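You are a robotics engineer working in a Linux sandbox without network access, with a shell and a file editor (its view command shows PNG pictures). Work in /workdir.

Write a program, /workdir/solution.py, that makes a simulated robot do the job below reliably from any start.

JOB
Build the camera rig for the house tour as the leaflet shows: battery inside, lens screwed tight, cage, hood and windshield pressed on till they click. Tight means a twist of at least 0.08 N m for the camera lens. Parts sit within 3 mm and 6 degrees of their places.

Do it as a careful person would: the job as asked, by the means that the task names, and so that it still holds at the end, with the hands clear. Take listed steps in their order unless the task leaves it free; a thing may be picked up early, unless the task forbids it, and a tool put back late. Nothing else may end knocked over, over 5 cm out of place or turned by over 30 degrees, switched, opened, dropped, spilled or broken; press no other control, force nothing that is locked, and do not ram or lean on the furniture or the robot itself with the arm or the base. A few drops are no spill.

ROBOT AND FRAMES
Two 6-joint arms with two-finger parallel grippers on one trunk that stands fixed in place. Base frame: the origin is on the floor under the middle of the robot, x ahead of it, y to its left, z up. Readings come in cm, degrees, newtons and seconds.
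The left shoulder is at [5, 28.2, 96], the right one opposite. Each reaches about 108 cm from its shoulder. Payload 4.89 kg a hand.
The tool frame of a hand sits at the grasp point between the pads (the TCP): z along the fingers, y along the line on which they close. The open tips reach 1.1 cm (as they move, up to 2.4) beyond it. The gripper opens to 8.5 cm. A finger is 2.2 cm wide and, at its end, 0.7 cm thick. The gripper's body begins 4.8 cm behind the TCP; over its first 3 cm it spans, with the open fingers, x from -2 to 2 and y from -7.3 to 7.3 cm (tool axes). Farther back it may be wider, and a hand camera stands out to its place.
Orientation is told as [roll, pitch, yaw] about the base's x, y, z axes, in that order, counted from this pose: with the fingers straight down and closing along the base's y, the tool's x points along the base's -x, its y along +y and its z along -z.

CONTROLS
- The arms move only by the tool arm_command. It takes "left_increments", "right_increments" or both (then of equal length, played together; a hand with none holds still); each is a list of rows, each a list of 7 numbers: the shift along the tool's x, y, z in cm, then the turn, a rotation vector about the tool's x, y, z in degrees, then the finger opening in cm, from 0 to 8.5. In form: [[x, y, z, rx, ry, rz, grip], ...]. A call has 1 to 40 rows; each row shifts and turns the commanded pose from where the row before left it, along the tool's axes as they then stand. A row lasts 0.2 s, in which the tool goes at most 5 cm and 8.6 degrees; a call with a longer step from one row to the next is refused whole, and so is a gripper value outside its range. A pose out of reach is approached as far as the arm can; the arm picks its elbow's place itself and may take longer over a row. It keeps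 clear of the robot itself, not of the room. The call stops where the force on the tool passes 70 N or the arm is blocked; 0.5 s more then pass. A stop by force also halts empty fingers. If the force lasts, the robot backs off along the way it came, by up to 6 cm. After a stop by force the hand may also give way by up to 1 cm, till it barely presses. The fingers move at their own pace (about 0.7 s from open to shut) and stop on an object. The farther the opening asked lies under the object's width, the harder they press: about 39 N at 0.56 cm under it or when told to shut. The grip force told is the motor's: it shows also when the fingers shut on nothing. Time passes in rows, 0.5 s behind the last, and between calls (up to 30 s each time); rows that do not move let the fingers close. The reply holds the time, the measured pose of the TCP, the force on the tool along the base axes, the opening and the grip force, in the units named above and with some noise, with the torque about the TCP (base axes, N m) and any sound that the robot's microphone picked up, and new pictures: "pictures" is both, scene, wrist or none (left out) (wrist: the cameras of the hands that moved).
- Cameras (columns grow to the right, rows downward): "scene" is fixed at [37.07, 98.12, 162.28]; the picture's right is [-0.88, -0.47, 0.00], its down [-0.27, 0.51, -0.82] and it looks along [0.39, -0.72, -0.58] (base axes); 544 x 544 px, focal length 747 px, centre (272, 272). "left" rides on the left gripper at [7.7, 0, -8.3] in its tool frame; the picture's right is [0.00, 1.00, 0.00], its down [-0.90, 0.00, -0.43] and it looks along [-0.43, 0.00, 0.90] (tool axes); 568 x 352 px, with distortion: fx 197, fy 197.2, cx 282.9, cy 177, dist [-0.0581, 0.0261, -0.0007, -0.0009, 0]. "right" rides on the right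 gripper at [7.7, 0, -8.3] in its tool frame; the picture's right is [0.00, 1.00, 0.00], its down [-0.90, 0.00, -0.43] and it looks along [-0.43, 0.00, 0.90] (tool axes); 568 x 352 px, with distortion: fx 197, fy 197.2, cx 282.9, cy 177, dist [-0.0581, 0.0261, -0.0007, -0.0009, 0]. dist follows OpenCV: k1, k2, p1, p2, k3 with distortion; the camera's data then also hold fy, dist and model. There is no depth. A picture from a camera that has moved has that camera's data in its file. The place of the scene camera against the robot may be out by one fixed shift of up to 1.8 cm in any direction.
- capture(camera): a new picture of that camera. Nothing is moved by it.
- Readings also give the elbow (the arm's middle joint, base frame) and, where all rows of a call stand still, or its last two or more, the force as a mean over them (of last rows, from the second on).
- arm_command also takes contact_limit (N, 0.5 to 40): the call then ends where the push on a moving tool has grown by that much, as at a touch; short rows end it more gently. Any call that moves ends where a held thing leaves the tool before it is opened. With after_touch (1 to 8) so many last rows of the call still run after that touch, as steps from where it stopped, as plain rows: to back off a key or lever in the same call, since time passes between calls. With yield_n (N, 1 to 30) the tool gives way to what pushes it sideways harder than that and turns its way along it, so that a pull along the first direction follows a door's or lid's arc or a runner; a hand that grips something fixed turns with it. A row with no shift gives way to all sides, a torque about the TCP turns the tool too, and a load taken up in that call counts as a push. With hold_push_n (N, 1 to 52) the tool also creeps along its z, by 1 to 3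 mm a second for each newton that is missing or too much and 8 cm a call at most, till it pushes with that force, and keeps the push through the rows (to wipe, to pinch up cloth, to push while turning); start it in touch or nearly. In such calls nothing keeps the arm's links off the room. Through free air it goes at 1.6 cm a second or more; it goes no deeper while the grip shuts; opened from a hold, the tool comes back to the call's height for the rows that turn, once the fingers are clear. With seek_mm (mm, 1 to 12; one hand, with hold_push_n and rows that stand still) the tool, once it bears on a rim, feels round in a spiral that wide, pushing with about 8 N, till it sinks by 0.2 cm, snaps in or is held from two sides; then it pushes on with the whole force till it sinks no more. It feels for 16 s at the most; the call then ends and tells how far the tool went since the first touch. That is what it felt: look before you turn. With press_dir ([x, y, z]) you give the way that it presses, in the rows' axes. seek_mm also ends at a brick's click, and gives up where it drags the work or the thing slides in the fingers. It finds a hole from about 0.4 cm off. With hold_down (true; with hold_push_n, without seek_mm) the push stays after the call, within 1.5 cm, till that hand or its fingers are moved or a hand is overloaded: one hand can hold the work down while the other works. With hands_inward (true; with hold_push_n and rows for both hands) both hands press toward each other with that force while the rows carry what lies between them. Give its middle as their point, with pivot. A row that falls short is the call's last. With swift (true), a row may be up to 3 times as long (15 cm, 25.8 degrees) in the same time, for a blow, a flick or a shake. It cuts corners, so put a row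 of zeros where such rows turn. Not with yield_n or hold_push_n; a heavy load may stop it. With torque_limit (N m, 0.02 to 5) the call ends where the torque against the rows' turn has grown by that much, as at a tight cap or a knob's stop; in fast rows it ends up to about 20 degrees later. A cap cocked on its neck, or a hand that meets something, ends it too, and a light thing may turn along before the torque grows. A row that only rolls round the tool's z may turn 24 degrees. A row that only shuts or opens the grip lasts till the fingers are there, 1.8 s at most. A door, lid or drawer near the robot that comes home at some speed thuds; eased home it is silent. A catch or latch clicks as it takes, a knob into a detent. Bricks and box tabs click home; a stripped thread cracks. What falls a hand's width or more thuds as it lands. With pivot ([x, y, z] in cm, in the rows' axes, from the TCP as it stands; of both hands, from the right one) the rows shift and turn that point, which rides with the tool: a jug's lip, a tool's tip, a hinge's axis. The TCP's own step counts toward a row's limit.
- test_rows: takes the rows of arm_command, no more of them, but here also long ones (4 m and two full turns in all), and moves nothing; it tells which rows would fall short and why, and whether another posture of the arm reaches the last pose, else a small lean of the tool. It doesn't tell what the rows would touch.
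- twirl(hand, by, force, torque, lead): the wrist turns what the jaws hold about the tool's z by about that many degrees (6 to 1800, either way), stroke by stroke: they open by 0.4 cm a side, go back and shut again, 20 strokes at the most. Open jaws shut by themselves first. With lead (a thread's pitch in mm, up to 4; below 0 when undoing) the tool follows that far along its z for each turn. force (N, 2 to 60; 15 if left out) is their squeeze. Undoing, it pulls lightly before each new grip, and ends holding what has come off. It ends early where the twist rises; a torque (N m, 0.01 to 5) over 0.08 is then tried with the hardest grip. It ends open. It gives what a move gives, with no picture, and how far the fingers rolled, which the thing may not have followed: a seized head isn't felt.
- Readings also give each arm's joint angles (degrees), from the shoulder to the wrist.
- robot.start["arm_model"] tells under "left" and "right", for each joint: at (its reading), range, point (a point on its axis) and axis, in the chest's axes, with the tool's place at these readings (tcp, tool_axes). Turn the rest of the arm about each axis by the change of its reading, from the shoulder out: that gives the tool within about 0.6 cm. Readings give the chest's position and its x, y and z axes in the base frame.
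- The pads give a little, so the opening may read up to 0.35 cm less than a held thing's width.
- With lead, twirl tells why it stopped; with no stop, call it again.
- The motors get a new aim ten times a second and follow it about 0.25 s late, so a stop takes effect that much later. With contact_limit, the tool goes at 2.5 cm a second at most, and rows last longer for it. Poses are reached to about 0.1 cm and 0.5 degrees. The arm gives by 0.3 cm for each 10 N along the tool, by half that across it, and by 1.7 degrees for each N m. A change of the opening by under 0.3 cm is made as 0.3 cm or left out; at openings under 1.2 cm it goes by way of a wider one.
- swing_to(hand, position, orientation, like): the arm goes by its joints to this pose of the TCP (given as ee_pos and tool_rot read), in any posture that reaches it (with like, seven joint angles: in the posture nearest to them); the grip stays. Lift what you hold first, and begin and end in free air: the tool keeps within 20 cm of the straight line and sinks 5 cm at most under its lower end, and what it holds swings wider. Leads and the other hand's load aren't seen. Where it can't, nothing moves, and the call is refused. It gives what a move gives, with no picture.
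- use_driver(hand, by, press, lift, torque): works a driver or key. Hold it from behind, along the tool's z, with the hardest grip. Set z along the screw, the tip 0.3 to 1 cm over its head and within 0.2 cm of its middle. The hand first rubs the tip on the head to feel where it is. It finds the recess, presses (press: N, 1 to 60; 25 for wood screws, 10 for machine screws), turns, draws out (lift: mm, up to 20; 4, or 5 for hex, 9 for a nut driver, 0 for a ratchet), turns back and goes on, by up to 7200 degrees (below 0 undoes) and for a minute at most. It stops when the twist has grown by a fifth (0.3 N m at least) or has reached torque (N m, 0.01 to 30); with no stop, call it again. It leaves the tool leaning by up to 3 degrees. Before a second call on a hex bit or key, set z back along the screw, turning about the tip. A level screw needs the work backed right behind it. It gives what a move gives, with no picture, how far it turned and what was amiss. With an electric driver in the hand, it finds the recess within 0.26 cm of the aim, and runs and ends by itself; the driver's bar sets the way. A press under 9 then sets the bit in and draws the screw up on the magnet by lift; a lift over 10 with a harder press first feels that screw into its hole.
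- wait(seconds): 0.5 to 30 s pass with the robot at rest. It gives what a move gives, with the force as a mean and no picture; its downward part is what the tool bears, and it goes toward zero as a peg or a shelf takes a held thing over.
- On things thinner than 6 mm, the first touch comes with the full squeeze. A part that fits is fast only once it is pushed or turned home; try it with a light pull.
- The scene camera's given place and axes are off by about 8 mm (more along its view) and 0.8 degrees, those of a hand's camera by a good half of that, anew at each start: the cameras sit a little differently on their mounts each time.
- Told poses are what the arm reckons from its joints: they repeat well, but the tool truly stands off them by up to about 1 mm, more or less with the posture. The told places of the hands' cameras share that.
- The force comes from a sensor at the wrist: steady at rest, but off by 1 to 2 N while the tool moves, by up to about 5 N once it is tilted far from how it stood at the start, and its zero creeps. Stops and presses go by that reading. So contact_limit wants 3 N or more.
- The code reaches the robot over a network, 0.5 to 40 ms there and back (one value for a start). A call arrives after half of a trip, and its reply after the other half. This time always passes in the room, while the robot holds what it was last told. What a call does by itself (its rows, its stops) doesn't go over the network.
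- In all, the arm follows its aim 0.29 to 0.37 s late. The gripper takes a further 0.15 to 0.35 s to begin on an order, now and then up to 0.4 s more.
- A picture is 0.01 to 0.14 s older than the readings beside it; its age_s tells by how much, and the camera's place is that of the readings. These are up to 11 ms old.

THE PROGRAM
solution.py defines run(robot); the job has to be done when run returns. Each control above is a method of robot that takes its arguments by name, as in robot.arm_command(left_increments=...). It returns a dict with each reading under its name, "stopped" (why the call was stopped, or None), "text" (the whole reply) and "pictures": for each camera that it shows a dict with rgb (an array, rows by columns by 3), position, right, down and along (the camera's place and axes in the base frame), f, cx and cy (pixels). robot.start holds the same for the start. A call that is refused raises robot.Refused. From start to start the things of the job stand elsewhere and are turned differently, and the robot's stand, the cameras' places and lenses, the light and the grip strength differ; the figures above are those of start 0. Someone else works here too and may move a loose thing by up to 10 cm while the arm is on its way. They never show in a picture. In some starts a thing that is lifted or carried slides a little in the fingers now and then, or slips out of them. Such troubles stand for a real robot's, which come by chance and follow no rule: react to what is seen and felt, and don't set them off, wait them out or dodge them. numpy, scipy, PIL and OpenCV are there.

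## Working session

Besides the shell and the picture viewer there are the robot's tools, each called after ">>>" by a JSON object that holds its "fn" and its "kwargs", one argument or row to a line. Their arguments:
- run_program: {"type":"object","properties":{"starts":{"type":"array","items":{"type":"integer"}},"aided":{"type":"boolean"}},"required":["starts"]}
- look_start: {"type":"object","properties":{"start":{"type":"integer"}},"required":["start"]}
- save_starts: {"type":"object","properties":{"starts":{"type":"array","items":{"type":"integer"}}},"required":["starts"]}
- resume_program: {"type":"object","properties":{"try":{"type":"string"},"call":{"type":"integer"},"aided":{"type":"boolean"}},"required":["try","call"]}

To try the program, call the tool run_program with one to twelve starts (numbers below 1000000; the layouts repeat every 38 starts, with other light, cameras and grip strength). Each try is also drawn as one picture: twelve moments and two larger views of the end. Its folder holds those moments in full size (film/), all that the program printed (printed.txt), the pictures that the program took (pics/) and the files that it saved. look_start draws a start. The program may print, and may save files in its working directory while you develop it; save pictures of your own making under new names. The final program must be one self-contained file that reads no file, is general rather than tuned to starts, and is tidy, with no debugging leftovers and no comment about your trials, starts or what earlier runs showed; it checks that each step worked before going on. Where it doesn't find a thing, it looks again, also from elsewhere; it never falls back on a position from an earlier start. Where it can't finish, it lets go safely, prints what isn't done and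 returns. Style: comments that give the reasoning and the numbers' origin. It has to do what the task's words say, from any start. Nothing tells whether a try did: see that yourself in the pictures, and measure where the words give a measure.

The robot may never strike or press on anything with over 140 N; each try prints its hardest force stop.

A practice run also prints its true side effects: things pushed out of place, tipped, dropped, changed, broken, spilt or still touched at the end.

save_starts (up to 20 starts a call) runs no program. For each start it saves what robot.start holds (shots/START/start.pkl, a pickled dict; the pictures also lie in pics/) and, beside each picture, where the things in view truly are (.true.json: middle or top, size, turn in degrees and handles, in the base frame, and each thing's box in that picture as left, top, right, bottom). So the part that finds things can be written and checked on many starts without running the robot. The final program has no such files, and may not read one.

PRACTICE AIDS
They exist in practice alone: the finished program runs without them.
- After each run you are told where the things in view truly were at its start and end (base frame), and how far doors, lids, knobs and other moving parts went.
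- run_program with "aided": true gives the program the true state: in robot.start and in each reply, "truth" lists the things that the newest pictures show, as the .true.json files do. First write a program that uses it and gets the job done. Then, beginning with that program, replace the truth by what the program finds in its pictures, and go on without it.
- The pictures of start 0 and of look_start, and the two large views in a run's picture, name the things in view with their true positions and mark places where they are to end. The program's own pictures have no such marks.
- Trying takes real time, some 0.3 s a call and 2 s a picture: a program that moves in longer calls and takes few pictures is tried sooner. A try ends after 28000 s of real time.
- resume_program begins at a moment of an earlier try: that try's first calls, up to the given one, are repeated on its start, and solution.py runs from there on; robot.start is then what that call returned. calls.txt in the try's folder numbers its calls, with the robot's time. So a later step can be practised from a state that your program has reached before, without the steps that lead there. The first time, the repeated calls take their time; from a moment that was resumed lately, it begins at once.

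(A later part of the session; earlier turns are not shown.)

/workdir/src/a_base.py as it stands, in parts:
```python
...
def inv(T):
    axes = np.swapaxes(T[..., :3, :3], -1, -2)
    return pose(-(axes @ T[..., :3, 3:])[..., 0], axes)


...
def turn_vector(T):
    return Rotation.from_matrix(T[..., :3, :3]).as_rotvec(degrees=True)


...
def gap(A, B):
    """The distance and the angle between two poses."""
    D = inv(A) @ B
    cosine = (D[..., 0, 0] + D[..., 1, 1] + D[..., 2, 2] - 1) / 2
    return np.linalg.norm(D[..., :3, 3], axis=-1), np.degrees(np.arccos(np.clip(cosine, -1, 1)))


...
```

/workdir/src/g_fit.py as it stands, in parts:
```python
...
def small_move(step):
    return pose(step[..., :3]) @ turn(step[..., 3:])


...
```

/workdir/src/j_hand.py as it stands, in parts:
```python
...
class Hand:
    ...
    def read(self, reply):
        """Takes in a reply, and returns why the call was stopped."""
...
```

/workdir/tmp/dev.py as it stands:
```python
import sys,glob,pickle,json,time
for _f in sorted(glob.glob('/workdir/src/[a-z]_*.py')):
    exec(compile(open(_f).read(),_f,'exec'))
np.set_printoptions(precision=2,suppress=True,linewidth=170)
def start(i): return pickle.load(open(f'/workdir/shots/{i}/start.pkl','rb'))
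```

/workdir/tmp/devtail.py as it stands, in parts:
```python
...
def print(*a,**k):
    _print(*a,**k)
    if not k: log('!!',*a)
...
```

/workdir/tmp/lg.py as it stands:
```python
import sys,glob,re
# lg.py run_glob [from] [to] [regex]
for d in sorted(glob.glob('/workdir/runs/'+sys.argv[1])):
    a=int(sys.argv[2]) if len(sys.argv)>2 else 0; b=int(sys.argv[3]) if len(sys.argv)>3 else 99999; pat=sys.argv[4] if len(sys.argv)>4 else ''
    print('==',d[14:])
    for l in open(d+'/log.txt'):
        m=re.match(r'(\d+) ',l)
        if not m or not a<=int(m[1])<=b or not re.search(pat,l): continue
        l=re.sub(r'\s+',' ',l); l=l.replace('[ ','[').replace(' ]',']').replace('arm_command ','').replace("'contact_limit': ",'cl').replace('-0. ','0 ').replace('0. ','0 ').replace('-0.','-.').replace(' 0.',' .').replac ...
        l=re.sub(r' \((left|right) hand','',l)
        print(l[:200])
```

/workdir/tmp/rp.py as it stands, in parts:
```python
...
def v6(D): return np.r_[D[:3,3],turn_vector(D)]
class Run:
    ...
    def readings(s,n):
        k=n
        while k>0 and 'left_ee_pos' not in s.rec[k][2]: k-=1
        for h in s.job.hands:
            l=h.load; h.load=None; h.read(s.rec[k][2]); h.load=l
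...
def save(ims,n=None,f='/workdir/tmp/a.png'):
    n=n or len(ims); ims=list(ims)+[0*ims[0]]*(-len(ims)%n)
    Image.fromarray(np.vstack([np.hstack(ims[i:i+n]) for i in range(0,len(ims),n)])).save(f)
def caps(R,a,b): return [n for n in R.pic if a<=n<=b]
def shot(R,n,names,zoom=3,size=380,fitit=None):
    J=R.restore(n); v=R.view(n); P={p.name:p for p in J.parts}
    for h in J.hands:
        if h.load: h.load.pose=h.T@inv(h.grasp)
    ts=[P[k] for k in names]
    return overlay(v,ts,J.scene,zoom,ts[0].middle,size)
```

```bash
cd /workdir && python - <<'E'
exec(open('/workdir/tmp/rp.py').read())
R=Run('030_start10'); J=R.job
out=[]
for side,h in zip(('left','right'),J.hands):
  for n in range(2,len(R.rec)):
    name,k,r=R.rec[n]
    if name=='arm_command' and side+'_increments' in k and not r['stopped']:
        R.readings(n-1); T=h.T.copy(); T0=T.copy(); rows=np.array(k[side+'_increments'])
        for row in rows: T=T@small_move(row[:6])
        R.readings(n)
        if gap(T0,T)[0]<3 and gap(T0,T)[1]<3:
            out.append((n,len(rows),T[:3,3]-T0[:3,3],h.T[:3,3]-T[:3,3],turn_vector(T@inv(T0)),turn_vector(h.T@inv(T)),h.T[:3,3],r[side+'_tool_rot']))
for o in out[34:62]: print(*o)
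P=np.array([o[6] for o in out]); print([np.bincount(np.round(P[:,i]*100).astype(int)%10) for i in range(3)])
P=np.array([o[7] for o in out]); print([np.bincount(np.round(P[:,i]*10).astype(int)%5) for i in range(3)])
E
```

```text
136 4 [-0.44 -0.37 -0.32] [0.07 0.01 0.09] [ 0.05 -0.03 -0.37] [-0.05  0.03 -0.13] [72.92 29.57 77.64] [0.4, 59.7, 41.7]
137 1 [0. 0. 0.] [-0.01  0.02  0.02] [0. 0. 0.] [ 0.04  0.03 -0.09] [72.91 29.59 77.66] [0.5, 59.7, 41.7]
140 1 [-0.02  0.07  0.11] [-0.05  0.03  0.04] [-0.25 -0.24  0.14] [-0.09 -0.37  0.37] [74.94  0.24 94.56] [0.1, -30.1, 0.7]
146 2 [ 0.02 -0.   -2.49] [ 0.03 -0.02  0.02] [ 0.31 -0.24  0.29] [-0.31  0.14 -0.29] [75.    0.22 92.09] [0.1, -30.2, 0.7]
149 1 [-0.04  0.03 -0.02] [ 0.01  0.06 -0.09] [ 0.18 -0.24  0.62] [ 0.09 -0.16 -0.07] [74.97  0.31 91.98] [0.4, -30.6, 1.1]
150 1 [-0.01 -0.06  0.09] [-0.01 -0.07  0.02] [-0.09  0.16  0.07] [ 0.   -0.16 -0.12] [74.95  0.18 92.09] [0.3, -30.6, 1.1]
152 4 [0.   0.   0.61] [ 0.06 -0.01  0.14] [0. 0. 0.] [0. 0. 0.] [75.02  0.2  92.21] [0.4, -30.4, 1.5]
153 1 [-0.06  0.05 -0.14] [-0.06  0.02 -0.03] [-0.08 -0.04 -0.33] [ 0.08  0.04 -0.17] [74.9   0.27 92.04] [0.4, -30.4, 1.0]
156 1 [ 0.07 -0.03  0.01] [ 0.08 -0.03 -0.05] [-0.1  -0.06  0.22] [0.1  0.16 0.28] [75.05  0.21 92.  ] [0.4, -30.3, 1.5]
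157 1 [-0.08  0.03  0.05] [-0.08  0.04 -0.02] [-0.1  -0.16 -0.28] [-0.33  0.05 -0.27] [74.89  0.28 92.03] [-0.1, -30.4, 1.2]
158 1 [ 0.08 -0.04  0.02] [ 0.09 -0.05  0.09] [ 0.33 -0.05  0.27] [ 0.28 -0.23  0.29] [75.06  0.19 92.14] [0.6, -30.7, 1.4]
160 3 [0.   0.   0.42] [ 0.03  0.03 -0.02] [0. 0. 0.] [-0.19  0.5  -0.1 ] [74.97  0.23 92.01] [0.1, -30.4, 1.5]
161 1 [0.   0.01 0.04] [ 0.01 -0.03 -0.03] [ 0.16 -0.06 -0.13] [ 0.36 -0.03 -0.26] [74.98  0.21 92.02] [0.7, -30.5, 0.8]
164 1 [-0.03 -0.09  0.06] [-0.    0.    0.01] [-0.37  0.17  0.24] [-0.14 -0.28  0.26] [74.95  0.12 92.09] [0.1, -30.6, 1.6]
166 3 [0.   0.   0.47] [ 0.02  0.01 -0.04] [0. 0. 0.] [-0.09 -0.    0.05] [75.01  0.18 92.05] [-0.1, -30.1, 1.2]
167 1 [-0.06  0.08  0.03] [-0.07 -0.07  0.03] [ 0.33 -0.21  0.24] [ 0.37 -0.07  0.26] [74.88  0.19 92.11] [0.7, -30.4, 1.3]
168 1 [ 0.07  0.07 -0.03] [ 0.03 -0.01 -0.03] [-0.37  0.07 -0.26] [-0.06 -0.18 -0.19] [74.98  0.25 92.05] [0.2, -30.5, 1.1]
171 1 [-0.02  0.12  0.01] [-0.    0.06  0.04] [0.12 0.22 0.18] [-0.04  0.28  0.27] [74.96  0.43 92.1 ] [0.3, -30.0, 1.5]
173 2 [0.   0.   0.34] [0.01 0.01 0.02] [0. 0. 0.] [-0.51 -0.11 -0.1 ] [74.98  0.41 92.07] [0.3, -30.5, 1.4]
174 1 [-0.02 -0.18 -0.01] [ 0.01 -0.05 -0.04] [ 0.03  0.22 -0.17] [-0.21  0.28 -0.33] [74.97  0.18 92.02] [0.1, -30.0, 1.0]
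177 1 [ 0.12 -0.02  0.04] [-0.04  0.08  0.02] [ 0.13 -0.34  0.28] [ 0.05 -0.16  0.32] [75.05  0.24 92.08] [0.3, -30.5, 1.5]
179 3 [0.   0.   0.42] [ 0.11 -0.   -0.02] [0. 0. 0.] [ 0.43  0.21 -0.05] [75.13  0.18 92.03] [0.5, -30.4, 1.2]
180 1 [-0.17  0.05  0.03] [-0.07 -0.05  0.01] [-0.22  0.05 -0.12] [ 0.22 -0.05  0.12] [74.89  0.18 92.07] [0.5, -30.4, 1.2]
183 1 [-0.06  0.12 -0.01] [0.03 0.1  0.01] [-0.26  0.05 -0.13] [-0.18  0.14 -0.32] [74.86  0.4  92.07] [0.0, -30.2, 1.0]
184 1 [-0.03 -0.1  -0.01] [-0.02 -0.04 -0.03] [ 0.18 -0.14  0.32] [-0.18  0.24  0.18] [74.81  0.26 92.03] [0.0, -30.1, 1.5]
186 3 [0.   0.   0.44] [-0.13 -0.06 -0.  ] [0. 0. 0.] [-0.09 -0.    0.05] [74.81  0.2  92.06] [0.2, -30.3, 1.4]
187 1 [ 0.14  0.03 -0.  ] [ 0.    0.01 -0.04] [ 0.   -0.04 -0.18] [-0.    0.04  0.18] [74.95  0.24 92.02] [0.2, -30.3, 1.4]
190 1 [0.14 0.06 0.04] [ 0.    0.01 -0.03] [ 0.09 -0.04 -0.18] [ 0.09 -0.36 -0.42] [75.09  0.31 92.03] [0.4, -30.7, 0.7]
[array([25, 28, 22, 25, 22, 27, 33, 20, 21, 27]), array([30, 28, 28, 21, 28, 20, 20, 21, 28, 26]), array([15, 22, 24, 37, 27, 29, 24, 23, 22, 27])]
[array([46, 57, 45, 51, 51]), array([51, 57, 57, 36, 49]), array([46, 48, 70, 44, 42])]
```

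```bash
cd /workdir && python - <<'E'
exec(open('/workdir/tmp/rp.py').read())
R=Run('030_start10'); J=R.job
side,h='left',J.hands[0]
C=h.T.copy()
for n in range(1,170):
    name,k,r=R.rec[n]
    if name=='arm_command' and side+'_increments' in k:
        T=h.T.copy(); rows=np.array(k[side+'_increments'])
        for row in rows: T=T@small_move(row[:6]); C=C@small_move(row[:6])
        R.readings(n)
        if n<16 or n>126: print(n,len(rows),'stop' if r['stopped'] else '','chain',v6(inv(C)@h.T),'fresh',v6(inv(T)@h.T))
        if r['stopped']: C=h.T.copy()
print(R.rec[151][2]['stopped'])
E
```

```text
3 10  chain [-0.03  0.02 -0.01 -0.03 -0.03  0.17] fresh [-0.03  0.02 -0.01 -0.03 -0.03  0.17]
4 1  chain [-0.06  0.03 -0.   -0.16 -0.06  0.33] fresh [-0.03  0.01  0.01 -0.13 -0.03  0.17]
6 10  chain [-0.02  0.03  0.04  0.17 -0.04 -0.12] fresh [-0.11  0.01 -0.04  0.33  0.15 -0.4 ]
7 1  chain [-0.02  0.03  0.05  0.13  0.25 -0.22] fresh [-0.    0.    0.   -0.04  0.3  -0.1 ]
9 17  chain [-0.04  0.06 -0.08  0.13 -0.04 -0.09] fresh [ 0.03  0.04 -0.1   0.09 -0.21  0.21]
10 1  chain [-0.08 -0.02 -0.01  0.15 -0.22  0.18] fresh [-0.03 -0.08  0.07  0.02 -0.18  0.28]
11 1  chain [ 0.02 -0.02 -0.01 -0.06 -0.25  0.08] fresh [ 0.1  -0.    0.   -0.21 -0.03 -0.11]
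12 1  chain [-0.02  0.06 -0.02 -0.07  0.17 -0.  ] fresh [-0.04  0.08 -0.01 -0.02  0.42 -0.08]
14 12  chain [-0.04 -0.01 -0.01  0.04  0.03 -0.17] fresh [-0.02 -0.06 -0.03  0.05 -0.13 -0.26]
15 1  chain [-0.03  0.03  0.03  0.09 -0.09 -0.43] fresh [ 0.01  0.03  0.04  0.05 -0.13 -0.26]
130 1  chain [-0.05 -0.07  0.03 -0.6  -0.2  -0.  ] fresh [-0.01 -0.    0.    0.    0.    0.  ]
131 22  chain [ 0.1   0.04  0.   -0.32  0.26 -0.34] fresh [ 0.04 -0.07  0.05 -0.04 -0.06  0.13]
132 1  chain [ 0.03  0.03 -0.03 -0.36  0.2  -0.2 ] fresh [-0.06 -0.01 -0.03 -0.04 -0.06  0.13]
134 1  chain [ 0.04  0.02  0.06 -0.46  0.25 -0.12] fresh [-0.   -0.02  0.08 -0.11  0.05  0.08]
135 10  chain [ 0.05  0.05  0.01 -0.14  0.31 -0.29] fresh [-0.02 -0.01 -0.05  0.33  0.05 -0.17]
136 4  chain [ 0.1   0.01 -0.09 -0.24  0.36 -0.21] fresh [ 0.05 -0.04 -0.09 -0.11  0.05  0.08]
137 1  chain [ 0.11  0.03 -0.1  -0.34  0.36 -0.21] fresh [ 0.01  0.02 -0.01 -0.1  -0.   -0.  ]
138 5  chain [ 0.09  0.01 -0.04 -0.34  0.36 -0.21] fresh [-0.01  0.    0.08  0.    0.    0.  ]
139 24  chain [-0.   -0.08  0.05 -0.08  0.74  0.42] fresh [ 0.04 -0.07  0.1  -0.15  0.23  0.24]
140 1  chain [ 0.02 -0.05 -0.01 -0.18  0.37  0.05] fresh [ 0.02  0.03 -0.06 -0.1  -0.36 -0.37]
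146 2  chain [-0.01 -0.06 -0.02  0.23  0.52  0.16] fresh [-0.04 -0.02  0.01  0.41  0.15  0.1 ]
149 1  chain [0.02 0.   0.07 0.19 0.36 0.26] fresh [ 0.03  0.06  0.09 -0.04 -0.16  0.1 ]
150 1  chain [ 0.02 -0.06  0.05  0.25  0.2   0.36] fresh [-0.   -0.07 -0.02  0.06 -0.16  0.1 ]
151 17 stop chain [-0.73 -0.09 -1.21  0.    0.24  0.12] fresh [-0.75 -0.03 -1.25 -0.24  0.04 -0.24]
152 4  chain [-0.12 -0.01 -0.09  0.    0.    0.  ] fresh [-0.12 -0.01 -0.09  0.    0.    0.  ]
153 1  chain [-0.06  0.01 -0.09  0.01  0.04  0.19] fresh [ 0.06  0.02 -0.    0.01  0.04  0.19]
156 1  chain [-0.1  -0.02 -0.01 -0.22  0.2  -0.  ] fresh [-0.04 -0.03  0.08 -0.23  0.16 -0.19]
157 1  chain [-0.01  0.02 -0.03  0.2   0.26  0.06] fresh [ 0.08  0.04 -0.02  0.42  0.06  0.07]
158 1  chain [-0.13 -0.03 -0.06 -0.19  0.02 -0.04] fresh [-0.12 -0.05 -0.03 -0.38 -0.24 -0.11]
159 17 stop chain [-0.93 -0.06 -1.48 -0.32 -0.42 -0.24] fresh [-0.8  -0.03 -1.42 -0.13 -0.44 -0.19]
160 3  chain [-0.01  0.03  0.03  0.2   0.5   0.  ] fresh [-0.01  0.03  0.03  0.2   0.5   0.  ]
161 1  chain [-0.   -0.    0.06  0.03  0.46  0.41] fresh [ 0.01 -0.03  0.03 -0.18 -0.04  0.41]
164 1  chain [-0.01  0.    0.05  0.02  0.18  0.11] fresh [-0.01  0.   -0.01 -0.   -0.28 -0.3 ]
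165 17 stop chain [-0.86  0.06 -1.32  0.37  0.4   0.24] fresh [-0.85  0.06 -1.37  0.35  0.22  0.13]
166 3  chain [ 0.    0.01  0.04  0.05 -0.   -0.09] fresh [ 0.    0.01  0.04  0.05 -0.   -0.09]
167 1  chain [ 0.05 -0.06 -0.02 -0.4  -0.08 -0.13] fresh [ 0.04 -0.07 -0.07 -0.45 -0.08 -0.04]
168 1  chain [ 0.04 -0.06  0.01 -0.25 -0.26 -0.  ] fresh [-0.01 -0.01  0.04  0.15 -0.18  0.13]
stopped in row 9 (left hand): the force on the tool changed by as much as was asked; the commanded pose now lies on the row's line, as far along as the tool got
```

```bash
cd /workdir && grep -l -i "shield" runs/0[01]*/solution.py runs/02[0-7]*/solution.py | tr '\n' ' '; for f in $(grep -l -i "shield" runs/0[01]*/solution.py runs/02[0-7]*/solution.py | tail -2); do echo; echo $f; awk '/^def run/,0' $f | cut -c1-220 | tail -40; tail -c 1500 $(dirname $f)/printed.txt; done
```

```text
runs/007_start14/solution.py runs/007_start20/solution.py runs/008_start36/solution.py runs/009_start14/solution.py runs/024_start20/solution.py runs/025_start20/solution.py runs/026_start20/solution.py 
runs/025_start20/solution.py
def run(robot):
    L,R=H(robot,'left',start(20)),H(robot,'right',start(20)); R.grip=0
    R.take(robot.wait(seconds=.5)); G=shift(.44,-.14,-1.52)@R.T
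    peck(robot,R,G,1.52,tag='light'); R.still(1,grip=4); R.line(UP(5)@R.T); tr(robot,'light','cage')
    S=pose((74.5,-18.2,74.8)); O=obstacles(robot,['microphone']); OL=obstacles(robot); MIC=RIG@shift(-6.7,0,12.2)
    g=down(6.0+M.tip(1.6)); angs=np.arange(0,360,15); c=clear(R,[S@g@RZ(a) for a in angs],O,3); G=S@g@RZ(angs[c.argmax()])
    R.still(1,grip=3); travel(R,UP(4)@G,OL); straight(R,G,O); settle(R,G,1); R.still(1,grip=0); say('grip',R,G); R.line(UP(3)@R.T)
    G=pick_sym(R,[MIC@g@RZ(a) for a in (0,180)])
    travel(R,UP(4)@G,O,crate(2.2,2.2,(0,8.2)).at(inv(g))); settle(R,UP(2.4)@G)
    peck(robot,R,G,1.78,tag='mic'); R.still(1,grip=3); R.line(UP(4)@R.T); tr(robot,'microphone','cage')
    S=pose((95.1,-18.3,74.0)); O=obstacles(robot,['windshield']); OL=obstacles(robot); W=RIG@shift(-6.7,0,12.2+4.25)
    angs=np.arange(0,360,30); g0=UP(3.2)@turn(Y,-20)@down(0)@shift(z=.8-M.tip(3.4))
    Gs=[S@RZ(a)@g0 for a in angs]; c=clear(R,Gs,O,5); G=Gs[c.argmax()]
    R.still(1,grip=5); travel(R,G@shift(z=-5),OL); straight(R,G,O); settle(R,G,1)
    R.still(1,grip=2.6); say('grip',R,G)
    R.line(UP(3)@R.T); G=W@RZ(90)@g0
    travel(R,UP(6)@G,O,crate(3.4,3.4,(0,5.7)).at(inv(g0))); settle(R,UP(4.5)@G); tr(robot,'windshield','microphone'); R.still(1,pictures='wrist')
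    for k in range(12):
        R.line(UP(-.4)@R.T,v=.2); R.still(2); print((R.T[:3,3]-G[:3,3]).round(2),R.F,extra(R)); 
        if k%3==2: tr(robot,'windshield')
        if R.F[2]>8: break
    R.still(1,grip=5); R.line(UP(5)@R.T); tr(robot,'windshield','cage','microphone'); R.still(1,pictures='wrist',grip=0)
    G=W@RZ(90)@down(5.7+M.tip(0)); R.goto(UP(3)@G); R.line(UP(-1)@G,v=.2,contact_limit=3); print('touch',R.T[:3,3]-G[:3,3])
    for f in (5,8,12,16,20,25):
        R.still(5,hold_push_n=f); print(f,R.T[:3,3]-G[:3,3],R.F,extra(R))
        if 'heard' in R.r['text']: break
    R.line(UP(5)@R.T); tr(robot,'windshield','cage','microphone'); R.still(1,pictures='wrist')
[-0.5 -0.3  1.4] ['stopped in row 18 (right hand)']
    microphone ([77.6, 6.5, 90.3], -167.0, 0)
    cage ([77.6, -0.3, 85.4], -90.0, 0)
grip [-0.02 -0.05  0.01] [-0.  -0.1  0.2] F [ 0.2 -0.6  1.2] M [0.05 0.04 0.01] w 2.6 []
    windshield ([77.7, 6.6, 97.8], -92.0, 0)
    microphone ([77.6, 6.5, 90.3], -167.0, 0)
[0.05 0.09 4.12] [ 0.9 -0.1  0.5] []
[-0.    0.08  3.72] [ 0.9 -0.6  0.6] []
[0.01 0.06 3.5 ] [ 0.8 -1.2  4.9] []
    windshield ([77.7, 6.5, 96.8], -92.0, 2)
[0.04 0.07 3.22] [ 0.3 -0.8  1.4] []
[0.05 0.09 2.95] [ 1.  -0.6  4.5] []
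[0.04 0.06 2.54] [ 1.  -1.   4.2] []
    windshield ([77.8, 6.6, 96.8], -95.0, 6)
[0.02 0.02 2.07] [ 0.9 -0.7  4.4] []
[0.03 0.03 1.64] [ 1.3 -1.   4. ] []
[0.03 0.04 1.1 ] [ 1.  -0.9  2.4] []
    windshield ([78.4, 6.5, 96.7], -107.0, 15)
[0.01 0.04 0.74] [ 1.4 -0.4  2.5] []
[-0.    0.02  0.26] [ 1.3 -0.7  1.8] []
[-0.    0.02 -0.12] [ 1.  -0.3  1.3] []
    windshield ([80.3, 6.5, 94.9], -98.0, 66)
    windshield ([80.8, 5.4, 75.7], -78.0, 89)
    cage ([77.6, -0.3, 85.4], -90.0, 0)
    microphone ([77.6, 6.4, 90.3], -168.0, 0)
touch [-0.01  0.02 -0.99]
5 [-0.03  0.02 -1.83] [ 0.1 -0.2  1.7] []
8 [-0.04  0.03 -1.84] [ 0.1 -0.3  7.6] []
12 [-0.04  0.03 -1.84] [ 0.3 -0.7 11.4] []
16 [-0.04  0.03 -1.85] [ 0.1 -0.5 14.7] []
20 [-0.05  0.03 -1.85] [-0.3 -0.7 20. ] []
25 [-0.04  0.05 -1.85] [-0.4 -1.  25.3] []
    windshield ([80.8, 5.5, 75.7], -78.0, 89)
    cage ([77.6, -0.3, 85.4], -90.0, 0)
    microphone ([77.6, 6.4, 90.3], -168.0, 0)

runs/026_start20/solution.py
def run(robot):
    L,R=H(robot,'left',start(20)),H(robot,'right',start(20)); R.grip=2.6
    R.take(robot.wait(seconds=.5)); tr(robot,'windshield','microphone')
    W=RIG@shift(-6.7,0,12.2+4.25); g0=UP(3.2)@turn(Y,-20)@down(0)@shift(z=.8-M.tip(3.4)); G=W@RZ(90)@g0
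    for w in (2.3,2.0): R.still(1,grip=w); print(R.width,R.r['right_gripper_force'])
    R.line(shift(-.12,-.12)@R.T); tr(robot,'windshield','microphone')
    for k in range(12):
        R.line(UP(-.4)@R.T,v=.2); R.still(2); print((R.T[:3,3]-G[:3,3]).round(2),R.F,extra(R)); 
        if k%3==2: tr(robot,'windshield')
        if R.F[2]>8: break
    R.still(1,grip=5); R.line(UP(5)@R.T); tr(robot,'windshield','cage','microphone'); R.still(1,pictures='wrist',grip=0)
    G=W@RZ(90)@down(5.7+M.tip(0)); R.goto(UP(3)@G); R.line(UP(-1)@G,v=.2,contact_limit=3); print('touch',R.T[:3,3]-G[:3,3])
    for f in (5,8,12,16,20,25):
        R.still(5,hold_push_n=f); print(f,R.T[:3,3]-G[:3,3],R.F,extra(R))
        if 'heard' in R.r['text']: break
    R.line(UP(5)@R.T); tr(robot,'windshield','cage','microphone'); R.still(1,pictures='wrist')
    windshield ([77.7, 6.5, 97.8], -92.0, 0)
    microphone ([77.6, 6.4, 90.3], -168.0, 0)
2.37 4.3
2.13 6.9
    windshield ([77.6, 6.5, 97.7], -92.0, 0)
    microphone ([77.6, 6.4, 90.3], -168.0, 0)
[-0.07 -0.05  4.35] [ 0.7 -0.5  1.3] []
[-0.09 -0.04  4.09] [ 0.9 -0.4  3.9] []
[-0.09 -0.02  4.04] [ 0.8 -0.3  9.2] []
    windshield ([77.6, 6.5, 97.0], -92.0, 0)
    windshield ([77.6, 6.4, 93.4], -85.0, 0)
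    cage ([77.6, -0.3, 85.4], -90.0, 0)
    microphone ([77.6, 6.4, 90.3], -168.0, 0)
touch [-0.03 -0.05  0.1 ]
5 [-0.04 -0.05  0.07] [ 0.3 -0.1  4. ] []
8 [-0.06 -0.07 -0.03] [ 0.5 -0.1  7.1] ['heard: snap']
    windshield ([77.6, 6.4, 93.3], -85.0, 0)
    cage ([77.6, -0.3, 85.4], -90.0, 0)
    microphone ([77.6, 6.4, 90.3], -168.0, 0)
```

```bash
cd /workdir && python tmp/lg.py 030_start6 266 280; python tmp/lg.py 030_start10 391 417;  python tmp/lg.py 030_start8 50 100 | grep -v find; python - <<'E'
exec(open('/workdir/tmp/rp.py').read())
R=Run('030_start6')
for n in range(273,279):
    name,k,r=R.rec[n]; print(n,name,r.get('right_ee_pos'),r.get('right_tool_rot'),r.get('right_width'),r.get('right_gripper_force'),r.get('right_contact_force'),r['stopped'])
ims=[shot(R,caps(R,267,278)[-1],['filter'],3)]
R=Run('030_start8'); ims+=[shot(R,caps(R,50,57)[-1],['tripod'],1)]
R=Run('030_start10'); ims+=[shot(R,n,['filter','light'],3) for n in caps(R,400,415)[-2:]]
save(ims)
E
```

```text
== 030_start6
266 SEATED light [.08 .05 -.02 .7 -.06 .13] .76 
266 plan filter right w0.3 lean 5 final 768s 
272 confirm [.02 -.01 .02 .27 -.15 -1.16] .59 
277 closed filter .31 
278 > r {cl15} [-.8, .5, -1.4] [row 5): the held thing left the tool; the commanded pose is now the measured one] 
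278 !! Looking again, since the filter has slipped out of the right hand. 
278 !! Looking again, since the right arm finds no free way. 
278 !! Looking again, since the right arm finds no free way. 
278 !! Looking again, since the right arm finds no free way. 
278 !! the right arm finds no free way 
278 !! Not done: filter, microphone, windshield 
278 !! calls 278 796s 
== 030_start10
391 SEATED light [-.03 .04 -.05 .42 .07 .41] .85 
391 plan filter right w0.3 lean 3 final 978s 
397 confirm [-.04 -.13 -.01 .15 -.2 .12] .75 
401 closed filter .28 
402 plan filter right held final 1007s 
408 load [-.01 -.04 .1 -.52 -.14 -.55] .93 host [-.03 .01 -.1 -.01 0 .33] .82 rel [.01 -.06 7.03 -.47 -.24 -.55] 
411 load [-.04 0 -.09 .24 .12 .32] .91 host [-.03 -.02 -.08 -.01 .03 .74] .78 rel [-.03 .06 4.24 .58 .19 -.15] 
413 > r {cl7} [.7, -.3, 1.5] [row 37] 
413 at [.02 -.06 -.08 .08 -.01 -.15] 
417 SEATED filter [.02 -.03 -.03 -.37 -.08 -.2] .89 
417 plan microphone right w1.6 lean 0 final 1056s 
== 030_start8
51 eyes [-.04 .18 -.27 -.29 -.11 .07] [.38 .11 .59 -.16 .12 -.64] 166s 
51 plan tripod left w3.0 lean 0 final 171s 
57 !! Looking again, since the tripod is no longer where it was. 
273 arm_command [73.15, -27.89, 86.68] [-4.1, 0.5, 89.0] 1.67 0.1 [-0.7, -0.4, -0.2] None
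274 arm_command [73.2, -27.98, 86.66] [-4.7, 0.7, 88.5] 1.67 0.0 [-0.5, 0.0, -0.6] None
275 arm_command [73.47, -28.1, 81.76] [-4.5, 0.7, 89.1] 1.67 0.0 [0.0, 0.2, 0.0] None
276 arm_command [73.57, -28.06, 81.13] [-4.0, 0.5, 88.6] 1.67 0.1 [-0.2, 0.9, -0.5] None
277 arm_command [73.58, -28.06, 81.15] [-4.0, 0.5, 88.9] 0.31 32.0 [0.8, 0.9, -0.3] None
278 arm_command [73.55, -28.03, 84.16] [-4.0, 0.5, 88.6] 0.0 29.7 [-0.8, 0.5, -1.4] stopped in row 5 (right hand): the held thing left the tool; the commanded pose is now the measured one
```

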